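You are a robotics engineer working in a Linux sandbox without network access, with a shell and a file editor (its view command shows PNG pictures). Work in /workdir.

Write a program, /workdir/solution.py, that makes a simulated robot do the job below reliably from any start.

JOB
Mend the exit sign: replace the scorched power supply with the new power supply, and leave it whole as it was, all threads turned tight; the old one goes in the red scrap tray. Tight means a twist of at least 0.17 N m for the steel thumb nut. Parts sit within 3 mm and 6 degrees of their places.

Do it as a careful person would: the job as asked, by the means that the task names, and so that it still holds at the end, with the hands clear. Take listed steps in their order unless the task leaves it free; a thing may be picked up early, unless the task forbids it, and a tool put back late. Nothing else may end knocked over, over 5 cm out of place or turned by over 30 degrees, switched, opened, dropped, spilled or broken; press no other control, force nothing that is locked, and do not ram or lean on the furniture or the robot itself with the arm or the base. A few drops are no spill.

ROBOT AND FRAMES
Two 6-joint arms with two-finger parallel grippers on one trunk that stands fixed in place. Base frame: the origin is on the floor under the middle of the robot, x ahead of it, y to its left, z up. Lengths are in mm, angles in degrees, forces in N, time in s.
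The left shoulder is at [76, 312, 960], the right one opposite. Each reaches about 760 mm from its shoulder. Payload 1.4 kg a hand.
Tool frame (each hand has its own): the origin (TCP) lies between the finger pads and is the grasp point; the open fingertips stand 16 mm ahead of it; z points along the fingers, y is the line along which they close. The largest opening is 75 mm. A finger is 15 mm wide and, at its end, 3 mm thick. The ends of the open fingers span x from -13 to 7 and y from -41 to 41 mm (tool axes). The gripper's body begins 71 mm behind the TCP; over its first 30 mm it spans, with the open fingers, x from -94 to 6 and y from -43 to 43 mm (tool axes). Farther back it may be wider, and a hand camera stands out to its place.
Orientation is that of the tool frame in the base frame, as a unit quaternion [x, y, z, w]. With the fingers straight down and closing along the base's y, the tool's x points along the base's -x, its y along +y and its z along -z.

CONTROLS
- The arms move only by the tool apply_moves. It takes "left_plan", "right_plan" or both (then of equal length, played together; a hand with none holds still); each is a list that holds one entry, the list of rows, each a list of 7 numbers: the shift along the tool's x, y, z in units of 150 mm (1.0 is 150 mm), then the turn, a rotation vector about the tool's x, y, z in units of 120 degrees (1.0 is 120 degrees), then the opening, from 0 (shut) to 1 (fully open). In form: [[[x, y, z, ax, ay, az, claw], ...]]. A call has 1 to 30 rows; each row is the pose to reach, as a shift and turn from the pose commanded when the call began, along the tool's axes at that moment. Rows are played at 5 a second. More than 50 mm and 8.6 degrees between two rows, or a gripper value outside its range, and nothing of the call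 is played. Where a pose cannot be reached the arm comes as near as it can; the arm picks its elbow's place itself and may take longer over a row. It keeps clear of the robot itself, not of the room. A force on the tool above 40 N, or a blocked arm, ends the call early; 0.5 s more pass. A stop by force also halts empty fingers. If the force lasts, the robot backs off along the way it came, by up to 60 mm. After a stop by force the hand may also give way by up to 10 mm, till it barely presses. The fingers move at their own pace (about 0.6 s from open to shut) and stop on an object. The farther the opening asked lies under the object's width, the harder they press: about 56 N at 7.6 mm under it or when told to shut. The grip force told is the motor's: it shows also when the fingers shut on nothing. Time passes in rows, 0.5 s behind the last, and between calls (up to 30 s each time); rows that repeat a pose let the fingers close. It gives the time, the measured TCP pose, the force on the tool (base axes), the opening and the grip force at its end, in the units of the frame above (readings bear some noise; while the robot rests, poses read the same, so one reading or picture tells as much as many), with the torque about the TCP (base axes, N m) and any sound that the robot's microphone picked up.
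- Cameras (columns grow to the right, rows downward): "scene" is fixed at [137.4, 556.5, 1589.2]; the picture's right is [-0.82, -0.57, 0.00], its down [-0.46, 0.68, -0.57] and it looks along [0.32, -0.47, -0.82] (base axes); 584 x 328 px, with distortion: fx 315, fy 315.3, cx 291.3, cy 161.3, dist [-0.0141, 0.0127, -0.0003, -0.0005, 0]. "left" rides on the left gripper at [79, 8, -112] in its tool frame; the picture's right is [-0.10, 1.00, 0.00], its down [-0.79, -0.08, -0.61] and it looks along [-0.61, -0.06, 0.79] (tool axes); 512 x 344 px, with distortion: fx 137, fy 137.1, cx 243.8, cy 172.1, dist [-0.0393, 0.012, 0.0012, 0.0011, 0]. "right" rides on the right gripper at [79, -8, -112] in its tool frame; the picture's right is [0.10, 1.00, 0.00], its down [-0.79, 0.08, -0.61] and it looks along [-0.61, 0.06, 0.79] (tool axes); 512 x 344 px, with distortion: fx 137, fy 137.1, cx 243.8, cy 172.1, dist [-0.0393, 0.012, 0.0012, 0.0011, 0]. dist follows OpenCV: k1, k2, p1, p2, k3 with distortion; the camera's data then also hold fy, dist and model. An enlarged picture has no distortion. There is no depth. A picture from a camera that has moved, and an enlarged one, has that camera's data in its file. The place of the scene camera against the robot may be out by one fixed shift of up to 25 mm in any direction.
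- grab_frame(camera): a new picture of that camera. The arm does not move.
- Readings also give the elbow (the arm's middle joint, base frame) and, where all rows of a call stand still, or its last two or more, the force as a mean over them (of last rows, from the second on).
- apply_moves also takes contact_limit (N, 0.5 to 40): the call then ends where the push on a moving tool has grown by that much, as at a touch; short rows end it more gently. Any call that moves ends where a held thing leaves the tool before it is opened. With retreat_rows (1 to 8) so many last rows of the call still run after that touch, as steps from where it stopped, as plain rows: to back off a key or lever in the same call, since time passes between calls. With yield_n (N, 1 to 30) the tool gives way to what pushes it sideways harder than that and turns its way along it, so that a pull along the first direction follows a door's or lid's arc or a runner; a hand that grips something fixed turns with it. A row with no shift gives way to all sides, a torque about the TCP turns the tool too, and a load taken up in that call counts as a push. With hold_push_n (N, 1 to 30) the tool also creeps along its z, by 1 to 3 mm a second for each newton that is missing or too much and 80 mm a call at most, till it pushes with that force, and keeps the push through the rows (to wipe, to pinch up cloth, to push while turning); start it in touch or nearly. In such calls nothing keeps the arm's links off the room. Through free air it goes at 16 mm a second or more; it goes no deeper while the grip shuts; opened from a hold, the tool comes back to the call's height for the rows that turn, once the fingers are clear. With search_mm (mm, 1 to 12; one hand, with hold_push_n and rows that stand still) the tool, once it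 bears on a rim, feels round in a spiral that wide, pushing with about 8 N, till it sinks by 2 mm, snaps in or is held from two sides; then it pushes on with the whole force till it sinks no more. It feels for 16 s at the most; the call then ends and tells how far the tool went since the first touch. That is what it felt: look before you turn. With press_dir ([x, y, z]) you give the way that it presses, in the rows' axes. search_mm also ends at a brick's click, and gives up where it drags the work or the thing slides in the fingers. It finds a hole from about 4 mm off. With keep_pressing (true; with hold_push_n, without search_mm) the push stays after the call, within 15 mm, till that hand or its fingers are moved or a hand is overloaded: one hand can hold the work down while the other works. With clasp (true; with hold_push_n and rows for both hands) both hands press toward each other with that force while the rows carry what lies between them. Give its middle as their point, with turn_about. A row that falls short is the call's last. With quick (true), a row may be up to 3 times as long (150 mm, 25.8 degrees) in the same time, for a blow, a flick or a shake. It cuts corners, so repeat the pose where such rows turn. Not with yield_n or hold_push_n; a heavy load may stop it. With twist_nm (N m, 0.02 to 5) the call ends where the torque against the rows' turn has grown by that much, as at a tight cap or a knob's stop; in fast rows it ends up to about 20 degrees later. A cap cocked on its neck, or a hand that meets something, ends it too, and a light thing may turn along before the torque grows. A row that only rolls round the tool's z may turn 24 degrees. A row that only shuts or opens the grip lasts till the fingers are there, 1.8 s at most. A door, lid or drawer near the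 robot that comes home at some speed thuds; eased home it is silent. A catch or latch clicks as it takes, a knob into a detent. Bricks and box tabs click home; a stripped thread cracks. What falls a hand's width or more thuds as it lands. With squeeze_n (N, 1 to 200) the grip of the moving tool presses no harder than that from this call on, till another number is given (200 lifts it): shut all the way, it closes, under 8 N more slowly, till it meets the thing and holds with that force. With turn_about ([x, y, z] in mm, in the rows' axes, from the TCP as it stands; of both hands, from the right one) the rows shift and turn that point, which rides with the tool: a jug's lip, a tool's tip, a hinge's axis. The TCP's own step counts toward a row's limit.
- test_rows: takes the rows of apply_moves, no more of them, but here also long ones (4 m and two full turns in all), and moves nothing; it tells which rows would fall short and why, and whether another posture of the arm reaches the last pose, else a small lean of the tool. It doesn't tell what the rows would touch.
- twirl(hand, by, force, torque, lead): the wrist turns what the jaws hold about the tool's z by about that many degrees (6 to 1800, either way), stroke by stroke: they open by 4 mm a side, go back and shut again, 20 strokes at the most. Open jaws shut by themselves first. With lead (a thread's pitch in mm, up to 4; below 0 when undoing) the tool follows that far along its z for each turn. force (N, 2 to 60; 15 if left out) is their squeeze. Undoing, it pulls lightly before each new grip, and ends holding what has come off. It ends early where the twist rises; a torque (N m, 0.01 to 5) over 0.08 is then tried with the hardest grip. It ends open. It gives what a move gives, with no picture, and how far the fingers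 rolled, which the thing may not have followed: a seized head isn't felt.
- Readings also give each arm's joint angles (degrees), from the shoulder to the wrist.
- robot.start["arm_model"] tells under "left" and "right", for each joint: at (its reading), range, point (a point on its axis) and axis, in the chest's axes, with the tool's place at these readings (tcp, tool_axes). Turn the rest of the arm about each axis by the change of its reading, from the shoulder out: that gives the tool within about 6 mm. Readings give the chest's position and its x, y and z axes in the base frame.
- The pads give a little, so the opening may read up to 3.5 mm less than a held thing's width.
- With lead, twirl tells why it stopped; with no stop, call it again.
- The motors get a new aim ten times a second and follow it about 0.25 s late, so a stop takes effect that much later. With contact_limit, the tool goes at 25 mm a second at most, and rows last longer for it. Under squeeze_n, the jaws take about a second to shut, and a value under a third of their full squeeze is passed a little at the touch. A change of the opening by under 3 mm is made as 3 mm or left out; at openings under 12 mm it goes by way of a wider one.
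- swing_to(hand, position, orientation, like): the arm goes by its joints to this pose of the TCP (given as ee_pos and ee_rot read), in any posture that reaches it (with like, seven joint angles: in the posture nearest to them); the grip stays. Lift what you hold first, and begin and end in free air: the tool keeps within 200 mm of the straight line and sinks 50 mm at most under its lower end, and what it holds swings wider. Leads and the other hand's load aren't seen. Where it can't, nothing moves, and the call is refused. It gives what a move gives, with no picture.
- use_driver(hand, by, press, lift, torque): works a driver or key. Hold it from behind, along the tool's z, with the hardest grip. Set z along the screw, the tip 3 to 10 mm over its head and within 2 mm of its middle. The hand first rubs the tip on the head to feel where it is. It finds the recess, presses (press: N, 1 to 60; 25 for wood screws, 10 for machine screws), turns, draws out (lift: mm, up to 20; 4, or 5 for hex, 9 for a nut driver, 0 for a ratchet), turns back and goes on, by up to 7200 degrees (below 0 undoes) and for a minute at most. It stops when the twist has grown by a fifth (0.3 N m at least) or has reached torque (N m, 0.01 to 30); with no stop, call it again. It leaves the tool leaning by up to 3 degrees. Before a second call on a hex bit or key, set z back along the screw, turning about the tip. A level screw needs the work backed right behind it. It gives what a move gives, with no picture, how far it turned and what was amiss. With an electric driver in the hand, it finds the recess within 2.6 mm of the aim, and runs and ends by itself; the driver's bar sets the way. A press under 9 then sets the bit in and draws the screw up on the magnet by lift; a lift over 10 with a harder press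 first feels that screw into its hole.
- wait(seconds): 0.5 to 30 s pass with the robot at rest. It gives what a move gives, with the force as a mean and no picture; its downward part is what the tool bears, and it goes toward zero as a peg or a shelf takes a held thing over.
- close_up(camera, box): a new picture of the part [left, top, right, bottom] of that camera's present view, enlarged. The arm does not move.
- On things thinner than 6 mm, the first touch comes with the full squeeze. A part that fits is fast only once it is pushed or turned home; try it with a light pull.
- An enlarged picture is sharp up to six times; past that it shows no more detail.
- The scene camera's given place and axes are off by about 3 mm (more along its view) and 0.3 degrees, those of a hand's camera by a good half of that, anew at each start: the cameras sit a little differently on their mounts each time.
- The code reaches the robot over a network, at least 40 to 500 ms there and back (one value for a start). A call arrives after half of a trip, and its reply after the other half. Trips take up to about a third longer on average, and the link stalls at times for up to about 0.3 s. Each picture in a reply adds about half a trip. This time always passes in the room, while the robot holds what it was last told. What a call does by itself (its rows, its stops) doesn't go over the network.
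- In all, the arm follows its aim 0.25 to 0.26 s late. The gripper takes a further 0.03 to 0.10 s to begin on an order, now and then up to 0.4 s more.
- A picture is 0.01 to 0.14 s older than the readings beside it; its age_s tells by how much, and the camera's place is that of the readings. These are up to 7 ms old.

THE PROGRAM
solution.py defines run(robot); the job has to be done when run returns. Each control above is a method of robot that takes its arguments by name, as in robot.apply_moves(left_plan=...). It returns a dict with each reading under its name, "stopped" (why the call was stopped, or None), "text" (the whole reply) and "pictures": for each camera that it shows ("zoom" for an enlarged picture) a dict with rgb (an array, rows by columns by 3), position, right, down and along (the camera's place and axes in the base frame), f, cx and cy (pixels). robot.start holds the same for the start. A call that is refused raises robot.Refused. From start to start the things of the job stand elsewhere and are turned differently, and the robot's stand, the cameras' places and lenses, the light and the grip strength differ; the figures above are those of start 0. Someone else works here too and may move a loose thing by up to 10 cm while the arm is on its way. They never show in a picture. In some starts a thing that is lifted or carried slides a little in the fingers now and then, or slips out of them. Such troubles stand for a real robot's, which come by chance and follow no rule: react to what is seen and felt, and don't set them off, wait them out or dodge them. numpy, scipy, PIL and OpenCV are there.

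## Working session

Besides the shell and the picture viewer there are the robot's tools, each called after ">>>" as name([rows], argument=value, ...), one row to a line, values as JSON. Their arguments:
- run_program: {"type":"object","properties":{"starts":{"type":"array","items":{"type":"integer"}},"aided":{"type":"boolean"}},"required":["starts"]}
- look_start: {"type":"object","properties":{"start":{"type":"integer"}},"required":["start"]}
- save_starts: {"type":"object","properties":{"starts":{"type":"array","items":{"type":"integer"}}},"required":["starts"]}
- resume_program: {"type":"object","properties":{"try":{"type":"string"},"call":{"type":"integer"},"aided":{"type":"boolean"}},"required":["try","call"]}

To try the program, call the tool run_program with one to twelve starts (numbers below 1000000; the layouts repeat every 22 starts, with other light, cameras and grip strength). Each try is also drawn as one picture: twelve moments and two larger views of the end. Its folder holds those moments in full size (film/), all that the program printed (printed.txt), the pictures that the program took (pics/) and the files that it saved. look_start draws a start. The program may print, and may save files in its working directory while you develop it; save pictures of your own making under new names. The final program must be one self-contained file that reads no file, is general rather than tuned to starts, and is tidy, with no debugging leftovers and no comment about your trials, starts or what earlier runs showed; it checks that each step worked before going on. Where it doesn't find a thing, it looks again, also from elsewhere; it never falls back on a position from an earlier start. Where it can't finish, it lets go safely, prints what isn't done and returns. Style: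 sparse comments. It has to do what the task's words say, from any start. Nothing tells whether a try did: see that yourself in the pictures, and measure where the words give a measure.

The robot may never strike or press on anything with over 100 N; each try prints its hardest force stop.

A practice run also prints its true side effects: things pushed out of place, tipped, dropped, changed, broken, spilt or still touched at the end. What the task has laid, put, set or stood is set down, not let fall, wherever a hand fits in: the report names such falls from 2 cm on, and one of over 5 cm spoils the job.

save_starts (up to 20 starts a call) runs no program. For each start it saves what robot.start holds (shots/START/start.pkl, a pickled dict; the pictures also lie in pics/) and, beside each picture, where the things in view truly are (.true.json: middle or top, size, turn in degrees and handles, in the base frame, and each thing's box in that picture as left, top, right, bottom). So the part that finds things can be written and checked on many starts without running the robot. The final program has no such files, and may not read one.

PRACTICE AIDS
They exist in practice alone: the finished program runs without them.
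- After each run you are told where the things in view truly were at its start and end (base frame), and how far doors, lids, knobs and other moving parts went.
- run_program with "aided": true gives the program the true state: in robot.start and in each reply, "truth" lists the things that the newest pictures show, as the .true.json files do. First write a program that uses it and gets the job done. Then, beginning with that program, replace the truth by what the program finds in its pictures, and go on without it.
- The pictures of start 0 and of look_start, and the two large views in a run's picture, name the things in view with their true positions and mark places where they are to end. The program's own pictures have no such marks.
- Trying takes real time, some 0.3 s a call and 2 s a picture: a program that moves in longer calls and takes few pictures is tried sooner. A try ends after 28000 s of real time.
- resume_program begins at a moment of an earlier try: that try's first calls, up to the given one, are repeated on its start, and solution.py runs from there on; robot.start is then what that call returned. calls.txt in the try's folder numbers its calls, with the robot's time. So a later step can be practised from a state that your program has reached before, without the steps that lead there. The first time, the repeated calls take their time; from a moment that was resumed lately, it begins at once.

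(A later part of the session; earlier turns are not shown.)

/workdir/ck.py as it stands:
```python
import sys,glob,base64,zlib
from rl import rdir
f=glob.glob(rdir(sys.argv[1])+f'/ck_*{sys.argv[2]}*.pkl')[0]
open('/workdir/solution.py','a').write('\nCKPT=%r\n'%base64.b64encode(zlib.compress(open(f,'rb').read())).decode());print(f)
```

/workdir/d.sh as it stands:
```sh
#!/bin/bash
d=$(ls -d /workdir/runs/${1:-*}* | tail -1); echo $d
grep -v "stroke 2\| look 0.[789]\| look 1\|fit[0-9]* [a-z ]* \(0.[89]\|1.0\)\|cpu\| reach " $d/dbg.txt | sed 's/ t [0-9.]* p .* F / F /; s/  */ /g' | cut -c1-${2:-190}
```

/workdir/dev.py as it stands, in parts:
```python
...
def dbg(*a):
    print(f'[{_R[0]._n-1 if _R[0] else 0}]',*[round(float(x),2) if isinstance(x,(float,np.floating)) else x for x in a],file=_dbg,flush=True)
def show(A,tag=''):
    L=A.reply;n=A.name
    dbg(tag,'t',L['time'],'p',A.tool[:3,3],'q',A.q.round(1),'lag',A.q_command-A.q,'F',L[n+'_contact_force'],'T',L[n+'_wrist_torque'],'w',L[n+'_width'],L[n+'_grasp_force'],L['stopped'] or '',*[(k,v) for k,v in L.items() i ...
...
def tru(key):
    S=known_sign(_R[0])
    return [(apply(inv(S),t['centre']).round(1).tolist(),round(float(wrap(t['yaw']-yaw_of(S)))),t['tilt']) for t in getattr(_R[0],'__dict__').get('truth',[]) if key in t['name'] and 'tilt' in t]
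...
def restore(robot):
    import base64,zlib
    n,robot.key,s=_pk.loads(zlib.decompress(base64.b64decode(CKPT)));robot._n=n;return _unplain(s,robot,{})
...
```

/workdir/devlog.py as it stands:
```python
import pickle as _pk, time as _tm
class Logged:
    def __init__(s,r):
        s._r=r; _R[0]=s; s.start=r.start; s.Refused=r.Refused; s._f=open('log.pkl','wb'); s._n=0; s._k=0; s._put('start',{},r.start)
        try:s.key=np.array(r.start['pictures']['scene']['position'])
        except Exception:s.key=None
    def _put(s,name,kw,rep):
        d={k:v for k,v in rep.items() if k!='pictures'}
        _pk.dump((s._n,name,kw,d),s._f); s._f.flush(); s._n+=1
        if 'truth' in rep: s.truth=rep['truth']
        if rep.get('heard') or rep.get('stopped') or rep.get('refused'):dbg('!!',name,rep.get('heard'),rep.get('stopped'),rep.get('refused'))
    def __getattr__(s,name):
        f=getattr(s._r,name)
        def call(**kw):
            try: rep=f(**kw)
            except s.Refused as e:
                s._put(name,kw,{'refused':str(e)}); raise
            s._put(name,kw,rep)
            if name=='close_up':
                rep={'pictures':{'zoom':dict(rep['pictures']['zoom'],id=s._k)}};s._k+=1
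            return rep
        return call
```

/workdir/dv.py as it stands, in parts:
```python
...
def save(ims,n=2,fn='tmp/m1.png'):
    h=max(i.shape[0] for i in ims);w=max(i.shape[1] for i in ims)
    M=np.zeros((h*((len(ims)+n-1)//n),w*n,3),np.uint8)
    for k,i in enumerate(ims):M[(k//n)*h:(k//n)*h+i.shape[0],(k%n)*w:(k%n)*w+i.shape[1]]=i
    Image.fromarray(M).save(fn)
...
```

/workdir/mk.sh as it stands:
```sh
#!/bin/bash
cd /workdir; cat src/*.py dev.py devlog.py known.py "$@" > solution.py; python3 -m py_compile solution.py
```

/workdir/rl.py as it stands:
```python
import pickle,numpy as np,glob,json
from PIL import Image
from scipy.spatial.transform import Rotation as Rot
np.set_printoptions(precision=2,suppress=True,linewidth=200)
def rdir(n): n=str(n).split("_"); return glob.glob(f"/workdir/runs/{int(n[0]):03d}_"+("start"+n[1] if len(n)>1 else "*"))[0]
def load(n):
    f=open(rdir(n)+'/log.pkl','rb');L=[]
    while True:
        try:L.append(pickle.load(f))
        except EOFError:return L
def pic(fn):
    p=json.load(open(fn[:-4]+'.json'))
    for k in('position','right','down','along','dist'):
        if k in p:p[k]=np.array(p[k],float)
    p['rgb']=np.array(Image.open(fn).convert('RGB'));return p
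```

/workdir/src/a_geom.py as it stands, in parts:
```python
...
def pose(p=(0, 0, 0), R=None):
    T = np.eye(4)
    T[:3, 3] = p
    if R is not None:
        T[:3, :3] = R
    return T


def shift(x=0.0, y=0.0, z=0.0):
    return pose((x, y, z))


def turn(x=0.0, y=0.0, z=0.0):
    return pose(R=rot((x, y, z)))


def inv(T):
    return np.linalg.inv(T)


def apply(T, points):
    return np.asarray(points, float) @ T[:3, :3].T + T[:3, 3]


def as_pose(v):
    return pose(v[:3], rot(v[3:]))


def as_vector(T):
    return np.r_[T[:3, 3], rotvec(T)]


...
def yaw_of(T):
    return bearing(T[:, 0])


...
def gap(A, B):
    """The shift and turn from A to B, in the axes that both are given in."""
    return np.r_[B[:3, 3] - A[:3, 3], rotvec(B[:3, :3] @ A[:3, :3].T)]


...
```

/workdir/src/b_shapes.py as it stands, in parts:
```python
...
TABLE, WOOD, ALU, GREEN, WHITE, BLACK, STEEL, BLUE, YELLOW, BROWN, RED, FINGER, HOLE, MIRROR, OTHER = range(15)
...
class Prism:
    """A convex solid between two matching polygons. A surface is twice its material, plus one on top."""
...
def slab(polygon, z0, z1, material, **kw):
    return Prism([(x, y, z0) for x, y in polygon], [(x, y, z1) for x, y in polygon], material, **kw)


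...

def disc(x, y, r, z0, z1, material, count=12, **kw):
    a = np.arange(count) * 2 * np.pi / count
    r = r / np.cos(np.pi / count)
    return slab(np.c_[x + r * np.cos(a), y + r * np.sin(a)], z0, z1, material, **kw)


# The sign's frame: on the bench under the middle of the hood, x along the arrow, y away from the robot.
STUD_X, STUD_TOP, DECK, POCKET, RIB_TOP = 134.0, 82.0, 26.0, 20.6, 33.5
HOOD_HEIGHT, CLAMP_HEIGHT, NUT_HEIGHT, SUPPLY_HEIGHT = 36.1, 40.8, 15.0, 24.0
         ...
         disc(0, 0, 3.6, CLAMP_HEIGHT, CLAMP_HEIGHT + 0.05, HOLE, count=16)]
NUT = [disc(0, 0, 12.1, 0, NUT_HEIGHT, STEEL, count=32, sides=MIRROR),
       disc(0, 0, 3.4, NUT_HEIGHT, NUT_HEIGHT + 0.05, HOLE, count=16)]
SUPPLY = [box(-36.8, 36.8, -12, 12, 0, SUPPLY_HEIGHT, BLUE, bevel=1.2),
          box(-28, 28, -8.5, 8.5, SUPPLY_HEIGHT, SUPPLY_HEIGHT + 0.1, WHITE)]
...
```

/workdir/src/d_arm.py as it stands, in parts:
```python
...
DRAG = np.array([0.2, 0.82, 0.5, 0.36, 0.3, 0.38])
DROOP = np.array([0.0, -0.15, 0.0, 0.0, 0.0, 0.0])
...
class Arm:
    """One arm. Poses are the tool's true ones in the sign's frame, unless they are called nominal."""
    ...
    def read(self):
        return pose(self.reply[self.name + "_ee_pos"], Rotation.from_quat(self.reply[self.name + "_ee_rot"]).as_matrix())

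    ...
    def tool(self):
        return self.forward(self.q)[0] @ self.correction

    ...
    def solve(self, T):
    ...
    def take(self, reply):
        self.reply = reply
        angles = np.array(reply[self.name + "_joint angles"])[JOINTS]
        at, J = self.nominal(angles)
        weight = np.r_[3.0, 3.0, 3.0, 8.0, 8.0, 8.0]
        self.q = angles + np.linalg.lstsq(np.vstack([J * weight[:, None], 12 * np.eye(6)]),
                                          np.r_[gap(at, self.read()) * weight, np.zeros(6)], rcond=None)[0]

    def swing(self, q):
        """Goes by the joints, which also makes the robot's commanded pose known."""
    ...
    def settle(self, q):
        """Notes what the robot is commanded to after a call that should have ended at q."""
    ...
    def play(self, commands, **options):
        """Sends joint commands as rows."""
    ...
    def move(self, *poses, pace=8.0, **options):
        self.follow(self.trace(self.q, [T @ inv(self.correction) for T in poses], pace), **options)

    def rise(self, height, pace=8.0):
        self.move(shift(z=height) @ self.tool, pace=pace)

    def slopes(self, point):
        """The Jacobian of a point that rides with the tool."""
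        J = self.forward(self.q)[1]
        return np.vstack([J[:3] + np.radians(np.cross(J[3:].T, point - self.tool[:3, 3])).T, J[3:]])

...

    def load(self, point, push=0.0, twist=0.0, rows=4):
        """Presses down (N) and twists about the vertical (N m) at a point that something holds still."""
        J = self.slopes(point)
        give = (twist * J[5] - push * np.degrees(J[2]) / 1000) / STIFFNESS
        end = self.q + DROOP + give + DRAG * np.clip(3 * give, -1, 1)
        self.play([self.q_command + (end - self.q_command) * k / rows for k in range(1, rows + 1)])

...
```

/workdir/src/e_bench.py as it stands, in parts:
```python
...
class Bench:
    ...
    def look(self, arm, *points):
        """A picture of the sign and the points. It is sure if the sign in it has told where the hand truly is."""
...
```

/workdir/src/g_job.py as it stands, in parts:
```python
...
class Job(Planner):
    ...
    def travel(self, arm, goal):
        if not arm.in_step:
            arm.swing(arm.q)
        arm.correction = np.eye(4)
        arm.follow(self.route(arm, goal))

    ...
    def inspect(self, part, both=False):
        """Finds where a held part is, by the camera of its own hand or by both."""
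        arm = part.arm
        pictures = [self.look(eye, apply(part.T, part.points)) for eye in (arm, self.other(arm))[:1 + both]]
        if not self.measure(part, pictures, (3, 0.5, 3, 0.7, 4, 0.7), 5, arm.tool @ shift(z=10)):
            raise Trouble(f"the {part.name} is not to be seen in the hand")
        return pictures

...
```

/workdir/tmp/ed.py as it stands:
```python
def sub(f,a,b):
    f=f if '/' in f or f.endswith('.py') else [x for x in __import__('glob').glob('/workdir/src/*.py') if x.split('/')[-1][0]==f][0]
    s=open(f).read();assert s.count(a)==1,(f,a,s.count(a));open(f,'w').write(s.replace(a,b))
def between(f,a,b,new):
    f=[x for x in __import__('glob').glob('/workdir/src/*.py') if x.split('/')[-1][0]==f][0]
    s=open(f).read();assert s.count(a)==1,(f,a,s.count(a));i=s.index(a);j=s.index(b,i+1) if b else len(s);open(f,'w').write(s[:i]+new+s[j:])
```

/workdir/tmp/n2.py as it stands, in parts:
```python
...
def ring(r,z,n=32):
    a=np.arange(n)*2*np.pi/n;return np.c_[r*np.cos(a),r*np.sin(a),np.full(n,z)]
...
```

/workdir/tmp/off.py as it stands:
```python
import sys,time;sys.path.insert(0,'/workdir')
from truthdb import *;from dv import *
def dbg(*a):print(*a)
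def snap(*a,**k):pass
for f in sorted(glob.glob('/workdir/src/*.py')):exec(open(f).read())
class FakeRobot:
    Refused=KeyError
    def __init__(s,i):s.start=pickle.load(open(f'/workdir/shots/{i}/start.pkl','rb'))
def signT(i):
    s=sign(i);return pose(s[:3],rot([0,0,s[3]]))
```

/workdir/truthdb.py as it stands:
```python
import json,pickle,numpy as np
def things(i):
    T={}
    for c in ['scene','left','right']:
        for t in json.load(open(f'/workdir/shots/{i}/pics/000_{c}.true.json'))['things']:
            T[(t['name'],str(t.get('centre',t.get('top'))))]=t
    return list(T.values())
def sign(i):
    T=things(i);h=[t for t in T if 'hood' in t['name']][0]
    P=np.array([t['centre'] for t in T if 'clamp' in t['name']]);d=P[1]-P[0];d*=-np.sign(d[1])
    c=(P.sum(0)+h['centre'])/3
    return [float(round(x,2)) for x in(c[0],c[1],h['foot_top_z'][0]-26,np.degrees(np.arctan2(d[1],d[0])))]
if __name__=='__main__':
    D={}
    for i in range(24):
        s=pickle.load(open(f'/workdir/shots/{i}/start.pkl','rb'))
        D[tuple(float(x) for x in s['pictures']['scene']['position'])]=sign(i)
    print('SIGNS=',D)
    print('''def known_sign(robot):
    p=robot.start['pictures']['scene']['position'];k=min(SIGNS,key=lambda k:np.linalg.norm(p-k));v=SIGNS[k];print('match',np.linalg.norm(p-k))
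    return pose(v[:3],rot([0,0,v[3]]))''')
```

```bash
cd /workdir && cat > tmp/jl.py <<'E'
exec(open('/workdir/tmp/off.py').read())
def joints(r,lo=0,hi=1e9):
    rs=r.split('+');L=[]
    for x in rs:
        M=load(x)
        if L:M=M[1:];L=[l for l in L if l[0]<M[0][0]]
        L+=M
    R=FakeRobot(int(rdir(rs[0]).split('start')[-1])%22);R.start.update({k:v for k,v in L[0][3].items() if k!='pictures'})
    A={n:Arm(R,n) for n in('left','right')};C={}
    for n,name,kw,d in L:
        if 'refused' in d:continue
        if name=='swing_to':a=kw['hand'];C[a]=pose(kw['position'],Rot.from_quat(kw['orientation']).as_matrix());rows=0
        elif name=='apply_moves':
            a='left' if 'left_plan' in kw else 'right';row=np.array(kw[a+'_plan'][0][-1]);rows=len(kw[a+'_plan'][0]);C[a]=C[a]@as_pose(np.r_[row[:3]*150,row[3:6]*120])
        else:continue
        q0=A[a].q;c0=A[a].q_command;A[a].take(d);A[a].q_command=A[a].solve(C[a])
        if lo<=n<=hi:yield n,a,rows,A[a].q_command-c0,A[a].q-q0,A[a].q_command-A[a].q,d
if __name__=='__main__':
  np.set_printoptions(formatter={'float':lambda x:f'{x:5.2f}'})
  for lo,hi in zip(sys.argv[2::2],sys.argv[3::2]):
    for n,a,rows,dc,dq,lag,d in joints(sys.argv[1],int(lo),int(hi)):print(n,a[0],f'{rows:2d}','dc',dc.clip(-9,9)[:5],'dq',dq.clip(-9,9)[:5],'lag',lag[:5])
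E
python3 tmp/jl.py 18+19 376 422 434 479
```

```text
376 r 17 dc [-9.00  9.00 -9.00  9.00 -5.96] dq [-9.00  9.00 -9.00  9.00 -5.58] lag [-0.10  1.09 -1.43  0.61 -0.31]
379 r  3 dc [ 0.37 -0.25  3.21 -2.61  0.59] dq [ 0.14  0.33  1.58 -1.67  0.07] lag [ 0.13  0.50  0.20 -0.33  0.21]
382 r  6 dc [ 0.00  0.00 -0.00 -0.43 -0.56] dq [ 0.07 -0.06  1.32 -1.40  0.02] lag [ 0.07  0.56 -1.13  0.64 -0.37]
385 r  4 dc [ 0.20 -0.41 -1.07  1.24  0.68] dq [-0.00 -0.06 -0.71  0.74  0.03] lag [ 0.27  0.21 -1.49  1.14  0.29]
388 r  3 dc [-0.04 -1.44  0.41 -0.35 -0.28] dq [ 0.03 -0.43 -1.19  1.37  0.07] lag [ 0.19 -0.79  0.11 -0.58 -0.06]
391 r  6 dc [-0.00 -0.00  0.00 -0.64 -0.00] dq [-0.04 -0.24  0.66 -1.02 -0.00] lag [ 0.24 -0.55 -0.56 -0.19 -0.06]
394 r  6 dc [-0.00 -0.00  0.00 -0.31 -0.00] dq [ 0.10  0.00 -0.20 -0.20  0.10] lag [ 0.14 -0.55 -0.35 -0.30 -0.16]
397 r  6 dc [ 0.00  0.00 -0.00  0.81 -0.21] dq [-0.02  0.01 -0.56  0.94 -0.15] lag [ 0.16 -0.56  0.21 -0.43 -0.22]
398 r 12 dc [ 0.00  3.04  0.00 -0.00  0.00] dq [ 0.02  0.92  0.59 -0.44 -0.17] lag [ 0.14  1.55 -0.38  0.01 -0.05]
399 r  7 dc [-0.44 -2.49 -1.80  1.81  0.52] dq [-0.26 -0.10 -2.17  2.04  0.22] lag [-0.04 -0.84 -0.00 -0.23  0.26]
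402 r  3 dc [-0.21 -0.07  1.89 -1.77 -0.02] dq [-0.17  0.01  1.98 -1.73  0.00] lag [-0.08 -0.91 -0.09 -0.27  0.23]
405 r  6 dc [-0.00 -0.00  0.00 -0.57 -0.80] dq [ 0.03 -0.15  0.08 -0.50 -0.27] lag [-0.11 -0.77 -0.17 -0.33 -0.30]
408 r  6 dc [ 0.00  0.00 -0.00 -0.11 -0.13] dq [ 0.03 -0.19  0.51 -0.60  0.06] lag [-0.15 -0.58 -0.68  0.15 -0.49]
411 r  6 dc [ 0.00  0.00 -0.00  0.33 -0.12] dq [-0.05 -0.08  0.40 -0.11 -0.17] lag [-0.10 -0.50 -1.08  0.60 -0.43]
414 r  3 dc [ 0.43  1.42 -0.73  0.85  1.07] dq [ 0.22  0.38 -1.39  1.62  0.51] lag [ 0.11  0.54 -0.42 -0.17  0.13]
417 r  6 dc [-0.00  0.00 -0.00 -0.76 -0.80] dq [ 0.04  0.13 -0.18 -0.71 -0.22] lag [ 0.08  0.41 -0.24 -0.22 -0.45]
420 r  6 dc [ 0.00  0.00 -0.00  0.73 -0.18] dq [-0.05 -0.01  0.69 -0.00 -0.18] lag [ 0.12  0.42 -0.93  0.52 -0.45]
421 r  7 dc [ 0.00  0.91  0.00 -0.00  0.00] dq [ 0.02  0.67 -0.55  0.17 -0.00] lag [ 0.10  0.66 -0.39  0.35 -0.45]
422 r 17 dc [ 0.30  0.67  9.00 -9.00  1.10] dq [ 0.23  0.32  9.00 -9.00  0.48] lag [ 0.18  1.01  0.40 -0.71  0.18]
434 l 16 dc [ 9.00  7.22 -9.00  9.00  1.05] dq [ 9.00  6.00 -9.00  9.00  0.58] lag [ 0.03  0.36 -0.21 -0.03  0.38]
437 l  3 dc [-0.93  0.49  2.29 -2.27 -1.92] dq [-0.49  0.43  1.49 -1.63 -0.92] lag [-0.41  0.41  0.59 -0.67 -0.63]
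440 l  6 dc [-0.00  0.00 -0.00 -0.54  1.52] dq [-0.15 -0.05  0.48 -0.77  0.42] lag [-0.26  0.46  0.12 -0.44  0.48]
443 l  6 dc [-0.00 -0.00  0.00 -0.25 -0.00] dq [ 0.01  0.02 -0.02  0.06  0.00] lag [-0.27  0.44  0.14 -0.75  0.47]
446 l  6 dc [-0.00 -0.00  0.00 -0.24  0.04] dq [ 0.00 -0.01 -0.00  0.00 -0.00] lag [-0.27  0.45  0.14 -1.00  0.51]
449 l  6 dc [-0.00 -0.00  0.00  0.02  0.03] dq [ 0.02  0.01  0.50 -0.81  0.10] lag [-0.29  0.44 -0.36 -0.17  0.44]
452 l  3 dc [-0.24  0.30 -1.45  2.23 -1.50] dq [-0.09  0.07 -0.97  1.44 -0.44] lag [-0.44  0.67 -0.84  0.62 -0.62]
455 l  6 dc [-0.00  0.00  0.00 -1.33  0.96] dq [-0.12  0.41 -0.80 -0.29  0.44] lag [-0.32  0.26 -0.03 -0.42 -0.10]
456 l  8 dc [ 0.00  1.54 -0.00  0.00 -0.00] dq [-0.19  0.50 -0.11 -0.11 -0.10] lag [-0.13  1.31  0.08 -0.31 -0.00]
457 l  7 dc [ 0.64 -2.35  0.03  1.98 -0.87] dq [ 0.42 -1.80  0.19  1.80 -0.52] lag [ 0.09  0.76 -0.07 -0.13 -0.35]
460 l  3 dc [-0.15  0.69  1.15 -1.58 -0.11] dq [ 0.02  0.61  1.11 -1.51 -0.01] lag [-0.07  0.83 -0.04 -0.20 -0.45]
463 l  6 dc [ 0.00 -0.00  0.00 -0.66 -0.07] dq [-0.13  0.27  0.23 -0.88 -0.37] lag [ 0.06  0.56 -0.26  0.02 -0.15]
466 l  3 dc [-0.16  0.22 -1.34  1.74  0.62] dq [-0.08  0.30 -0.92  1.48  0.31] lag [-0.01  0.48 -0.68  0.29  0.16]
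469 l  6 dc [ 0.00 -0.00  0.00 -1.10 -0.50] dq [ 0.13  0.33 -0.49 -0.09 -0.12] lag [-0.14  0.15 -0.19 -0.72 -0.22]
472 l  6 dc [-0.00  0.00 -0.00  1.14  0.62] dq [-0.03 -0.02  0.00  0.11  0.29] lag [-0.11  0.17 -0.19  0.31  0.11]
475 l  6 dc [ 0.00 -0.00  0.00 -0.71 -0.59] dq [-0.06 -0.02 -0.01 -0.11 -0.28] lag [-0.04  0.18 -0.18 -0.29 -0.20]
478 l  8 dc [ 0.00  1.52 -0.00  0.00 -0.00] dq [-0.01  0.92  0.23 -0.67  0.01] lag [-0.04  0.78 -0.41  0.37 -0.21]
479 l 16 dc [-0.02  3.74  7.84 -9.00 -0.16] dq [ 0.12  3.48  6.89 -9.00  0.05] lag [-0.18  1.04  0.54 -0.80 -0.42]
```

```bash
cd /workdir && cat > tmp/j2.py <<'E'
exec(open('/workdir/tmp/jl.py').read().split("if __name__")[0])
np.set_printoptions(formatter={'float':lambda x:f'{x:5.2f}'})
for n,a,rows,dc,dq,lag,d in joints('18+19',225,600):
    if np.abs(dc).max()<0.01:print(n,a[0],rows,dq,lag,d[a+'_width'],d[a+'_joint angles'][3])
L=load(19);print(L[-20][1],[l for l in L if l[0]==449][0][2:], )
E
python3 tmp/j2.py | cut -c1-2500
```

```text
229 l 2 [-0.03  0.02  0.36 -0.44  0.03 -0.20] [-0.09  0.83 -0.17  0.30 -0.41 -0.30] 41.4 94.4
234 l 2 [ 0.12 -0.09  0.00  0.08  0.06  0.08] [-0.38  1.37  0.48 -1.07 -0.67 -0.55] 63.5 116.2
247 r 2 [-0.03 -0.05  0.01  0.30  0.04  0.19] [-0.01  0.03 -0.42 -0.09  0.02  0.05] 41.6 55.7
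252 r 2 [-0.02  0.18  0.21 -0.49 -0.00 -0.07] [ 0.21  1.09  0.03 -0.25  0.24  0.27] 63.7 101.5
260 l 2 [-0.06  0.10  0.27 -0.41  0.01 -0.21] [ 0.07  0.60  0.22 -0.00 -0.39 -0.27] 55.7 81.9
265 l 2 [ 0.13 -0.03 -0.08  0.08  0.09 -0.04] [-0.35  1.10  0.75 -1.32 -0.39  0.25] 74.6 121.9
273 r 2 [-0.05  0.08  0.67 -0.93  0.11 -0.09] [ 0.06  0.59 -0.03  0.16 -0.34  0.31] 23.4 47.8
278 r 2 [-0.03  0.39  0.09  0.00 -0.17  0.01] [ 0.15  0.70  0.20 -0.69 -0.36  0.46] 46.4 47.3
290 l 2 [ 0.02 -0.41  0.10  0.02 -0.01 -0.01] [-0.01 -0.43 -0.22 -0.01  0.01  0.09] 23.4 99.8
317 l 2 [-0.07  0.01  0.10  0.00  0.01 -0.03] [-0.01  0.15  0.30 -0.11  0.18 -0.10] 46.2 80.0
330 l 2 [-0.01 -0.01 -0.00 -0.03 -0.08  0.09] [-0.04 -0.18 -0.05  0.13 -0.24 -0.09] 55.7 123.1
357 l 2 [ 0.03 -0.08  0.02  0.02  0.01 -0.08] [-0.26  0.93  0.84 -0.91 -0.45  0.29] 74.7 82.1
373 r 2 [-0.03  0.11  0.07 -0.03  0.01  0.01] [ 0.22  0.92 -0.28 -0.01  0.25  0.30] 41.4 90.5
423 r 2 [-0.01  0.05  0.77 -0.60 -0.01 -0.01] [ 0.18  0.97 -0.37 -0.12  0.19  0.19] 63.5 56.7
431 l 2 [ 0.07  0.01  0.09 -0.08  0.03 -0.02] [-0.09  0.53  0.24 -0.29 -0.17 -0.22] 41.6 117.0
480 l 2 [ 0.00  0.00  0.56 -0.74  0.01  0.10] [-0.18  1.04 -0.02 -0.07 -0.43 -0.45] 63.7 94.8
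488 r 2 [-0.03  0.41 -0.01 -0.22  0.14 -0.02] [ 0.15  0.56  0.17 -0.11 -0.04  0.21] 23.2 75.3
515 r 2 [ 0.02 -0.13  0.04  0.15 -0.11 -0.03] [ 0.24  1.58  0.88 -1.45  0.69  0.43] 45.8 52.5
close_up ({'left_plan': [[[0.0016214410737830083, -0.007895779345200632, -0.00031227424487345466, 0.002164786971166144, 0.0004760755247889275, -0.0007970967456772877, 0.0], [0.0013303082705763813, -0.005007007582465425, -0.00026640947382171966, 0.0014642374103015197, 0.00041907095683281254, 4.008188722317102e-05, 0.0], [0.0010369971404367107, -0.0021182965341358796, -0.0002253394757811596, 0.0007635700690190679, 0.00036291664516187306, 0.0008771215580967851, 0.0], [0.000741509397624706, 0.0007703437563577609, -0.00018906496162571785, 6.278526892868538e-05, 0.0003076125949988658, 0.0017140216260091092, 0.0], [0.000741509397624706, 0.0007703437563577609, -0.00018906496162571785, 6.278526892868538e-05, 0.0003076125949988658, 0.0017140216260091092, 0.0], [0.000741509397624706, 0.0007703437563577609, -0.00018906496162571785, 6.278526892868538e-05, 0.0003076125949988658, 0.0017140216260091092, 0.0]]]}, {'stopped': None, 'text': "time: 978.9\nleft_ee_pos: [468.9, 242.8, 864.7]\nleft_ee_rot: [0.656, 0.733, -0.117, 0.137]\nleft_contact_force: [0.5, 0.5, 0.7]\nleft_mean force: [1.42, -0.3, 0.46]\nleft_wrist_torque: [-0.05, 0.06, 0.04]\nleft_width: 41.6\nleft_grasp_force: 28.8\nleft_joint angles: [5.6, 32.0, 0.0, 88.9, 54.2, 69.8, -77.2]\nleft_elbow: [218.9, 284.1, 1183.8]\nright_ee_pos: [348.5, -201.2, 1030.7]\nright_ee_rot: [-0.466, 0.822, 0.147, 0.292]\nright_contact_force: [-1.0, -0.6, 0.6]\nright_mean force: [-0.4, -0.35, 1.14]\nright_wrist_torque: [-0.03, -0.02, -0.05]\nright_width: 63.5\nright_grasp_force: 0.1\nright_joint angles: [9.9, -11.5, 0.0, 107.4, 55.6, 63.4, -42.4]\nright_elbow: [28.0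, -305.8, 1218.9]\nleft joints allow a turn about the tool's z of: [40.0, -200.0]\nchest position: [0.1, -0.0, 960.0]\nchest axes: [[1.0, 0.0, 0.0], [0.0, 1.0, 0.0], [0.0, 0.0, 1.0]]", 'time': 978.9, 'left_ee_pos': [468.9, 242.8, 864.7], 'left_ee_rot': [0.656, 0.733, -0.117, 0.137], 'left_contact_force': [0.5, 0.5, 0.7], 'left_mean force': [1.42, -0.3, 0.46], 'left_wrist_torque': [-0.05, 0.06, 0.04], 'left_width': 41.6, 'left_grasp_force': 28.8, 'left_joint angles': [5.6, 32.0, 0.0, 88.9, 54.2, 69.8, -77.2], 'left_elbow': [218.9, 284.1, 1183.8], 'right_ee_pos': [348.5, -201.2, 1030.7], 'right_ee_rot': [-0.466, 0.822, 0.147, 0.292], 'right_contact_force': [-1.0, -0.6, 0.6], 'right_mean force': [-0.4, -0.35, 1.14], 'right_wrist_torque': [-0.03, -0.02, -0.05], 'right_width': 63.5, 'right_grasp_force': 0.1, 'right_joint angles': [9.9, -11.5, 0.0, 107.4, 55.6, 63.4, -42.4], 'r
```

```bash
cd /workdir && cat > ex7.py <<'E'
def run(robot):
    robot=Logged(robot)
    A=Arm(robot,'left')
    q=np.array([5.6,22.0,88.9,54.2,69.8,-77.2]) if robot.key[0]>150 else np.array([5.6,40.0,52,74.2,69.8,-77.2])
    A.swing(q)
    for _ in range(6):A.play([q]);dbg('z',A.q_command-q,A.q-q)
    for j,amp in ((3,1.5),(2,1.5),(1,1.8)):
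        for s in np.r_[np.arange(1,11),np.arange(9,-11,-1),np.arange(-9,1)]/10:
            A.play([q+np.eye(6)[j]*s*amp]);dbg(j,A.q_command-q,A.q-q,A.reply['left_contact_force'])
E
./mk.sh ex7.py
```

```text
(no output)
```

>>> run_program(starts=[3,4])

```text
start 3: the program ran to its end; ended at 106 s after 127 calls; force stops 0; side effects: none; picture: runs/020_start3/film.png
truly, at the start (base frame, mm): green sign hood middle [484.0, 106.0, 790.0], turned -83.0 degrees; black end clamp middle [470.0, 233.0, 793.0], turned -83.0 degrees; black end clamp middle [499.0, -21.0, 793.0], turned 97.0 degrees; new power supply middle [465.0, 407.0, 758.0], turned 77.0 degrees; steel thumb nut middle [469.0, 239.0, 821.0], turned -83.0 degrees; steel thumb nut middle [500.0, -27.0, 821.0], turned -83.0 degrees; scrap tray top [601.0, -185.0, 750.0], turned -77.0 degrees; blue plug lead middle [315.0, 522.0, 749.0]; blue barrel plug middle [405.0, 499.0, 753.0], turned -83.0 degrees; red plug lead middle [302.0, 636.0, 749.0]; blue barrel plug middle [397.0, 565.0, 753.0], turned -83.0 degrees; red barrel plug middle [392.0, 613.0, 753.0], turned -83.0 degrees; red barrel plug middle [384.0, 679.0, 753.0], turned -83.0 degrees; red scrap tray middle [601.0, -185.0, 761.0], turned -77.0 degrees
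truly, at the end (base frame, mm): green sign hood middle [484.0, 106.0, 790.0], turned -83.0 degrees; black end clamp middle [470.0, 233.0, 793.0], turned -83.0 degrees; black end clamp middle [499.0, -21.0, 793.0], turned 97.0 degrees; new power supply middle [465.0, 407.0, 758.0], turned 77.0 degrees; steel thumb nut middle [469.0, 239.0, 821.0], turned -83.0 degrees; steel thumb nut middle [500.0, -27.0, 821.0], turned -83.0 degrees; scrap tray top [601.0, -185.0, 750.0], turned -77.0 degrees; exit sign leaflet middle [633.0, 208.0, 895.0], turned -84.0 degrees; blue barrel plug middle [405.0, 499.0, 753.0], turned -83.0 degrees; blue plug lead middle [315.0, 522.0, 749.0]; blue barrel plug middle [397.0, 565.0, 753.0], turned -83.0 degrees; red scrap tray middle [601.0, -185.0, 761.0], turned -77.0 degrees; red barrel plug middle [392.0, 613.0, 753.0], turned -83.0 degrees

start 4: the program ran to its end; ended at 122 s after 127 calls; force stops 0; side effects: none; picture: runs/020_start4/film.png
truly, at the start (base frame, mm): green sign hood middle [509.0, -24.0, 782.0], turned -93.0 degrees; black end clamp middle [515.0, 104.0, 784.0], turned -93.0 degrees; black end clamp middle [503.0, -152.0, 784.0], turned 87.0 degrees; new power supply middle [407.0, 283.0, 750.0], turned 23.0 degrees; steel thumb nut middle [515.0, 110.0, 812.0], turned -93.0 degrees; steel thumb nut middle [502.0, -158.0, 812.0], turned -93.0 degrees; scrap tray top [451.0, -343.0, 742.0], turned -62.0 degrees; blue plug lead middle [410.0, 414.0, 741.0]; red plug lead middle [415.0, 529.0, 741.0]; red scrap tray middle [451.0, -343.0, 753.0], turned -62.0 degrees; blue barrel plug middle [498.0, 443.0, 745.0], turned -93.0 degrees; blue barrel plug middle [495.0, 377.0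, 745.0], turned -93.0 degrees; red barrel plug middle [500.0, 491.0, 745.0], turned -93.0 degrees; exit sign leaflet middle [629.0, -137.0, 887.0], turned -91.0 degrees; red barrel plug middle [503.0, 557.0, 745.0], turned -93.0 degrees
truly, at the end (base frame, mm): green sign hood middle [509.0, -24.0, 782.0], turned -93.0 degrees; black end clamp middle [515.0, 104.0, 784.0], turned -93.0 degrees; black end clamp middle [503.0, -152.0, 784.0], turned 87.0 degrees; new power supply middle [407.0, 283.0, 750.0], turned 23.0 degrees; steel thumb nut middle [515.0, 110.0, 812.0], turned -93.0 degrees; steel thumb nut middle [502.0, -158.0, 812.0], turned -93.0 degrees; scrap tray top [451.0, -343.0, 742.0], turned -62.0 degrees; blue barrel plug middle [495.0, 377.0, 745.0], turned -93.0 degrees; red scrap tray middle [451.0, -343.0, 753.0], turned -62.0 degrees; blue barrel plug middle [498.0, 443.0, 745.0], turned -93.0 degrees; blue plug lead middle [410.0, 414.0, 741.0]; red barrel plug middle [500.0, 491.0, 745.0], turned -93.0 degrees; exit sign leaflet middle [629.0, -137.0, 887.0], turned -91.0 degrees; red plug lead middle [415.0, 529.0, 741.0]; red barrel plug middle [503.0, 557.0, 745.0], turned -93.0 degrees
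```

```bash
cd /workdir && cat > tmp/j3.py <<'E'
import sys;sys.path.insert(0,'/workdir')
from dv import *
import re
ims=[]
for d in sorted(glob.glob(f'runs/{sys.argv[1]}*')):
    R=np.array([[float(x) for x in re.findall(r'-?\d+\.\d*',l.split(' ',2)[2])][:12] for l in open(d+'/dbg.txt')])
    im=np.full((480,1400,3),255,np.uint8)
    for k,j in enumerate((0,1,2,3,4)):
        y0=48+96*k
        for col,c in ((j,(255,0,0)),(6+j,(0,0,255))):
            cv2.polylines(im,[np.c_[np.arange(len(R))*1390/len(R)+5,y0-R[:,col]*28].astype(np.int32)],False,c,1,cv2.LINE_AA)
        cv2.putText(im,f'J{j+1}',(2,y0-20),0,.5,(0,0,0))
    ims.append(im)
save(ims,1)
E
python3 tmp/j3.py 020
```

```text
(no output)
```

View /workdir/tmp/m1.png

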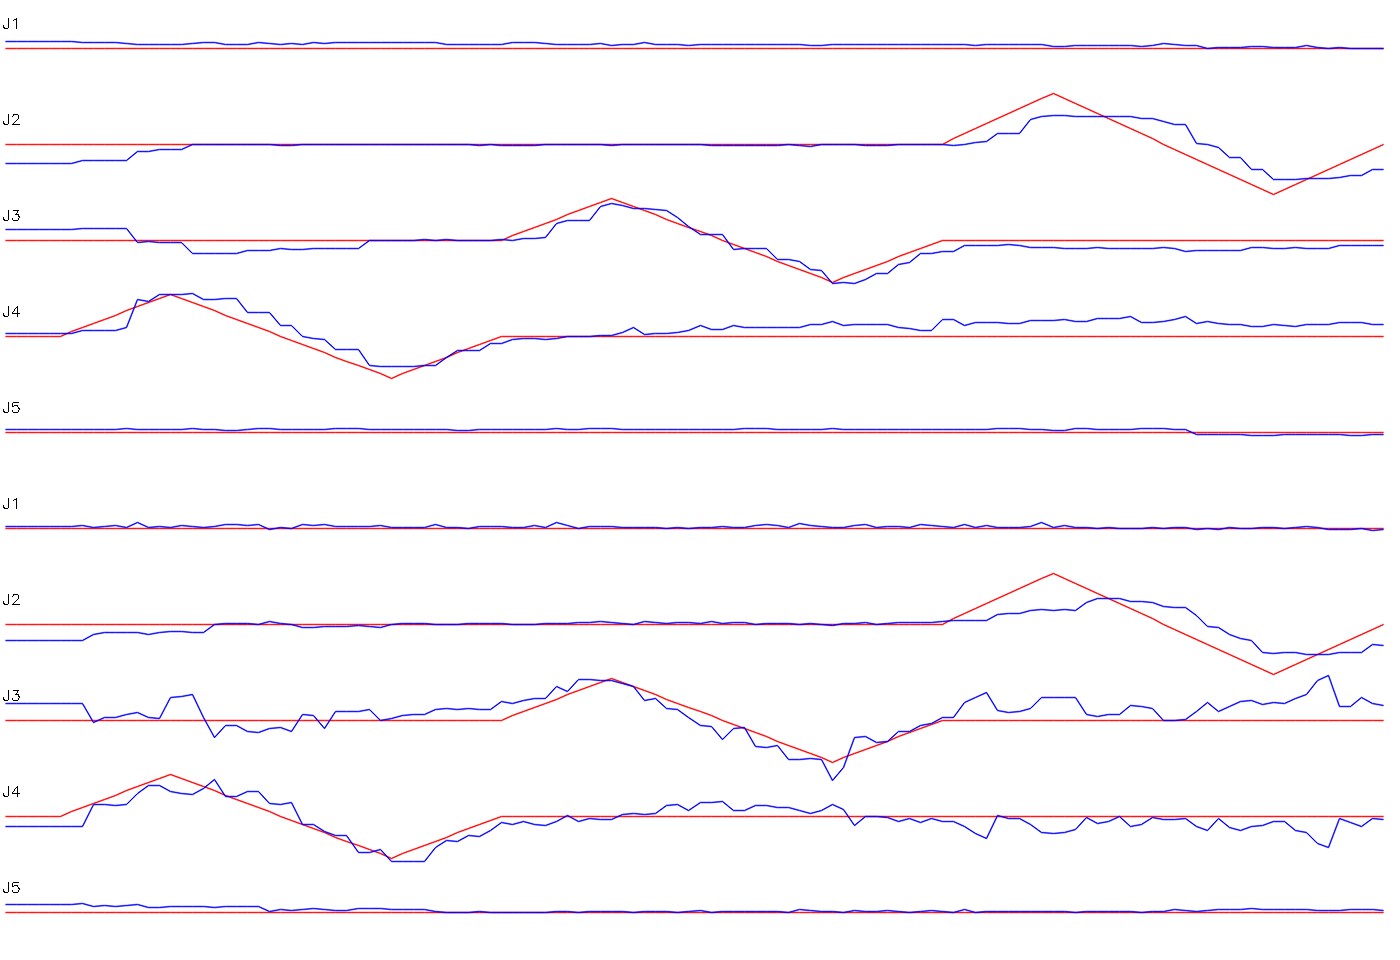

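```bash
cd /workdir && cat > ex7.py <<'E'
def run(robot):
    robot=Logged(robot)
    A=Arm(robot,'left')
    q=np.array([5.6,40.0,52,74.2,69.8,-77.2])
    A.swing(q);E=np.eye(6)
    def go(j,step,n,rows=1,**kw):
        for k in range(n):
            s=step*(1 if k<n/2 else -1)
            A.play([A.q_command+E[j]*s*(i+1)/rows for i in range(rows)],**kw);dbg(j,A.q_command-q,A.q-q,A.reply['left_contact_force'])
        for _ in range(4):A.play([A.q_command]);dbg('z',A.q_command-q,A.q-q)
    go(3,0.005,16);go(3,0.04,20);go(3,0.1,20);go(5,0.5,16);go(3,0.2,10,15)
    for k in range(16):
        A.opening=40+10*(k%2);A.play([A.q_command]);dbg('z',A.q_command-q,A.q-q)
E
./mk.sh ex7.py
```

```text
(no output)
```

>>> run_program(starts=[4])

```text
start 4: the program ran to its end; ended at 144 s after 119 calls; force stops 0; side effects: none; picture: runs/021_start4/film.png
truly, at the start (base frame, mm): green sign hood middle [509.0, -24.0, 782.0], turned -93.0 degrees; black end clamp middle [515.0, 104.0, 784.0], turned -93.0 degrees; black end clamp middle [503.0, -152.0, 784.0], turned 87.0 degrees; new power supply middle [407.0, 283.0, 750.0], turned 23.0 degrees; steel thumb nut middle [515.0, 110.0, 812.0], turned -93.0 degrees; steel thumb nut middle [502.0, -158.0, 812.0], turned -93.0 degrees; scrap tray top [451.0, -343.0, 742.0], turned -62.0 degrees; blue plug lead middle [410.0, 414.0, 741.0]; red plug lead middle [415.0, 529.0, 741.0]; red scrap tray middle [451.0, -343.0, 753.0], turned -62.0 degrees; blue barrel plug middle [498.0, 443.0, 745.0], turned -93.0 degrees; blue barrel plug middle [495.0, 377.0, 745.0], turned -93.0 degrees; red barrel plug middle [500.0, 491.0, 745.0], turned -93.0 degrees; exit sign leaflet middle [629.0, -137.0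, 887.0], turned -91.0 degrees; red barrel plug middle [503.0, 557.0, 745.0], turned -93.0 degrees
truly, at the end (base frame, mm): green sign hood middle [509.0, -24.0, 782.0], turned -93.0 degrees; black end clamp middle [515.0, 104.0, 784.0], turned -93.0 degrees; black end clamp middle [503.0, -152.0, 784.0], turned 87.0 degrees; new power supply middle [407.0, 283.0, 750.0], turned 23.0 degrees; steel thumb nut middle [515.0, 110.0, 812.0], turned -93.0 degrees; steel thumb nut middle [502.0, -158.0, 812.0], turned -93.0 degrees; scrap tray top [451.0, -343.0, 742.0], turned -62.0 degrees; blue barrel plug middle [495.0, 377.0, 745.0], turned -93.0 degrees; red scrap tray middle [451.0, -343.0, 753.0], turned -62.0 degrees; blue barrel plug middle [498.0, 443.0, 745.0], turned -93.0 degrees; blue plug lead middle [410.0, 414.0, 741.0]; red barrel plug middle [500.0, 491.0, 745.0], turned -93.0 degrees; exit sign leaflet middle [629.0, -137.0, 887.0], turned -91.0 degrees; red plug lead middle [415.0, 529.0, 741.0]; red barrel plug middle [503.0, 557.0, 745.0], turned -93.0 degrees
```

```bash
cd /workdir && python3 tmp/j3.py 021
```

```text
(no output)
```

View /workdir/tmp/m1.png

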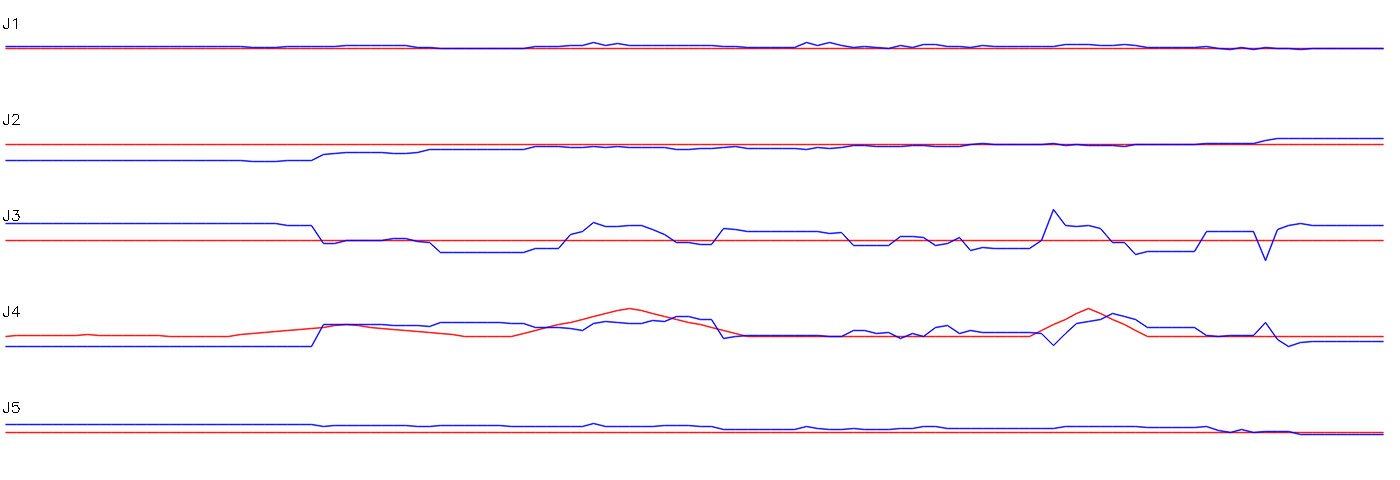

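```bash
cd /workdir && cat > tmp/e.py <<'E'
exec(open('/workdir/tmp/ed.py').read())
between('b','def disc(','# The sign\'s frame','''def ring(r, z, count):
    a = np.arange(count) * 2 * np.pi / count
    return np.c_[r * np.cos(a), r * np.sin(a), np.full(count, z)]


def disc(x, y, r, z0, z1, material, count=12, **kw):
    return slab(ring(r / np.cos(np.pi / count), 0, count)[:, :2] + (x, y), z0, z1, material, **kw)


''')
between('b','NUT = [disc','SUPPLY = [','''NUT = [disc(0, 0, 12, 4.5, NUT_HEIGHT, STEEL, count=32, sides=MIRROR), disc(0, 0, 6.8, 0, 3, MIRROR, traced=False),
       Prism(ring(6.8, 3, 12), ring(11.9, 4.5, 12), MIRROR, traced=False),
       disc(0, 0, 3.4, NUT_HEIGHT, NUT_HEIGHT + 0.05, HOLE, count=16)]
''')
sub('d','    def load(','''    def tap(self, point, miss, high, low):
        """Hops by the shoulder up to one height and down to another, while the wrist makes up for a miss."""
        J, shoulder = self.slopes(point), np.eye(6)[1]
        aim = self.q_command + np.r_[0, 0, 0, np.linalg.solve(J[[0, 1, 5], 3:], miss[[0, 1, 5]])]
        aim[1] = self.q[1] + DROOP[1]
        up = [aim + shoulder * ((high - point[2]) / J[2, 1] - DRAG[1])] * 3
        self.play(up + [aim + shoulder * ((z - point[2]) / J[2, 1] + DRAG[1]) for z in np.linspace(high, low, 4)])

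    def load(''')
E
python3 tmp/e.py; cat > ex7.py <<'E'
def run(robot):
    robot=Logged(robot);J=restore(robot);rng=np.random.default_rng(0)
    part=[p for p in J.parts if p.arm][0];arm=part.arm;place=part.home@turn(z=yaw_of(inv(part.home)@part.T))
    part.place=inv(as_pose(as_vector(inv(part.place))))
    key=part.name.split()[-1]
    def T():return [t for t in tru(key) if t[0][2]>40 and t[0][0]*place[0,3]>0]
    for k in range(10):
        J.travel(arm,shift(*rng.normal(0,4,2),part.rim+16-place[2,3])@place@inv(part.place))
        J.inspect(part)
        arm.move(shift(z=part.rim+4-place[2,3])@place@inv(part.place))
        dbg('TRIAL',k,gap(part.T,place),T())
        if k%3==2:
            arm.take(robot.apply_moves(**{arm.name+'_plan':[[[0]*7]*2]},hold_push_n=6,search_mm=4,press_dir=(-arm.tool[2,:3]).tolist()))
            arm.settle(arm.q);arm.in_step=False
            show(arm,f'search {gap(part.T,place)} {T()}');dbg([l for l in arm.reply['text'].split('\n') if not l.startswith(('left_','right_','chest'))])
        else:
            for i in range(12):
                point,miss=part.T[:3,3],gap(part.T,place)
                arc=arm.slopes(point)[:3,1];miss[:2]+=(point[2]-part.rim)*arc[:2]/arc[2]
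                arm.tap(point,0.8*miss,part.rim+3,part.rim-5)
                g=gap(part.T,place)[:3];J.look(arm,apply(part.T,part.points))
                dbg('tap',i,g,gap(part.T,place),T(),arm.reply[arm.name+'_contact_force'])
                if part.T[2,3]<part.rim-2.5:break
        arm.rise(18,pace=4)
E
./mk.sh ex7.py; python3 ck.py 19 over4
```

```text
/workdir/runs/019_start3/ck_493_over4.pkl
```

>>> resume_program(try="019_start3", call=493, aided=true)

```text
start 3: the program crashed; ended at 1101 s after 34 calls; force stops 0; side effects: exit nut is still touched; picture: runs/022_start3/film.png
truly, at the start (base frame, mm): green sign hood middle [484.0, 106.0, 790.0], turned -83.0 degrees; black end clamp middle [470.0, 233.0, 793.0], turned -83.0 degrees; black end clamp middle [499.0, -21.0, 793.0], turned 97.0 degrees; new power supply middle [465.0, 407.0, 758.0], turned 77.0 degrees; steel thumb nut middle [469.0, 239.0, 821.0], turned -83.0 degrees; steel thumb nut middle [500.0, -27.0, 821.0], turned -83.0 degrees; scrap tray top [601.0, -185.0, 750.0], turned -77.0 degrees; blue plug lead middle [315.0, 522.0, 749.0]; blue barrel plug middle [405.0, 499.0, 753.0], turned -83.0 degrees; red plug lead middle [302.0, 636.0, 749.0]; blue barrel plug middle [397.0, 565.0, 753.0], turned -83.0 degrees; red barrel plug middle [392.0, 613.0, 753.0], turned -83.0 degrees; red barrel plug middle [384.0, 679.0, 753.0], turned -83.0 degrees; red scrap tray middle [601.0, -185.0, 761.0], turned -77.0 degrees
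truly, at the end (base frame, mm): green sign hood middle [485.0, 106.0, 790.0], turned -83.0 degrees; black end clamp middle [469.0, 233.0, 793.0], turned -83.0 degrees; black end clamp middle [499.0, -22.0, 793.0], turned 97.0 degrees; steel thumb nut middle [450.0, 321.0, 754.0], turned 170.0 degrees; steel thumb nut middle [500.0, -27.0, 827.0], turned -103.0 degrees; scorched power supply middle [586.0, -189.0, 762.0], turned -92.0 degrees; red scrap tray middle [601.0, -185.0, 761.0], turned -77.0 degrees; exit sign leaflet middle [633.0, 208.0, 895.0], turned -84.0 degrees; blue plug lead middle [315.0, 522.0, 749.0]; red plug lead middle [302.0, 636.0, 749.0]
Traceback (most recent call last):
  File "solution.py", line 1393, in run
    arm.settle(arm.q);arm.in_step=False
    ~~~~~~~~~~^^^^^^^
  File "solution.py", line 643, in settle
    raise Trouble(stop)
<run_path>.Trouble: stopped in row 2 (right hand): it sank and bears again, or is held from two sides; the commanded pose is now the measured one
```

```bash
cd /workdir; ./d.sh 022 260
```

```text
/workdir/runs/022_start3
[496] TRIAL 0 [ -2.28 1.88 -17.75 0.48 0.44 0.41] [([136.7, -1.8, 93.0], -16, 1)]
[498] tap 0 [ -0.78 -1.21 -13.7 ] [ -0.82 -1.92 -15.13 0. 0.04 0.39] [([135.1, 2.4, 91.0], -17, 1)] [-3.4, -1.2, 0.3]
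[500] tap 1 [-0.49 -0.11 -9.47] [-0.68 0.06 -9.16 0.64 -0.17 0.02] [([134.9, 0.4, 85.0], -20, 1)] [-1.3, -0.4, -0.2]
[504] TRIAL 1 [ -0.91 2.16 -15.47 0.33 0.36 -0.18] [([136.7, -1.8, 92.0], -20, 0)]
[506] tap 0 [ -1.4 0.59 -13.93] [ -0.75 0.21 -14.91 0.08 0.33 0.15] [([135.9, 0.3, 91.0], -20, 0)] [-4.4, -1.4, -1.5]
[508] tap 1 [ 0.84 -0.12 -14.41] [ 0.26 -0.26 -14.45 0.09 0.15 0.13] [([134.9, 0.4, 90.0], -20, 0)] [-5.7, -2.0, -0.8]
[510] tap 2 [ -0.02 0.51 -14.94] [ -0.08 0.48 -14.93 0.16 0.15 0.08] [([134.8, -0.6, 91.0], -20, 0)] [-3.2, -1.8, 1.1]
[512] tap 3 [ -0.66 1.53 -14.89] [ -0.47 1.73 -14.98 0.33 0.24 0.06] [([135.7, -1.7, 91.0], -20, 0)] [-3.7, -3.1, 2.9]
[514] tap 4 [ 0.03 -0.12 -14.35] [ 0.43 -0.03 -14.21 -0.08 -0.06 -0.03] [([134.9, 0.4, 90.0], -20, 1)] [-0.5, -0.6, -0.3]
[516] tap 5 [ 1.05 -1.59 -15.9 ] [ 0.85 -1.33 -15.61 -0.19 0.07 -0.03] [([134.0, 1.5, 92.0], -20, 1)] [0.8, -0.2, 0.9]
[518] tap 6 [ -0.41 0.48 -14.74] [ -0.44 0.42 -14.96 0.25 0.31 0. ] [([135.9, 0.3, 91.0], -20, 0)] [-0.9, 0.7, 2.1]
[520] tap 7 [ -0.06 0.11 -14.56] [ -0.14 -0.23 -14.85 0.04 0.34 -0.01] [([134.9, 0.4, 91.0], -20, 0)] [-5.5, -3.0, 1.2]
[522] tap 8 [ 0.65 -0.48 -10.58] [ 0.53 0.05 -9.82 0.29 0.13 -0.03] [([133.9, 0.5, 86.0], -20, 1)] [3.2, 2.3, 0.6]
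[526] TRIAL 2 [ -1.33 2.29 -15.79 0.53 0.32 0.05] [([136.7, -1.8, 91.0], -20, 1)]
[527] !! apply_moves None stopped in row 2 (right hand): it sank and bears again, or is held from two sides; the commanded pose is now the measured one None
```

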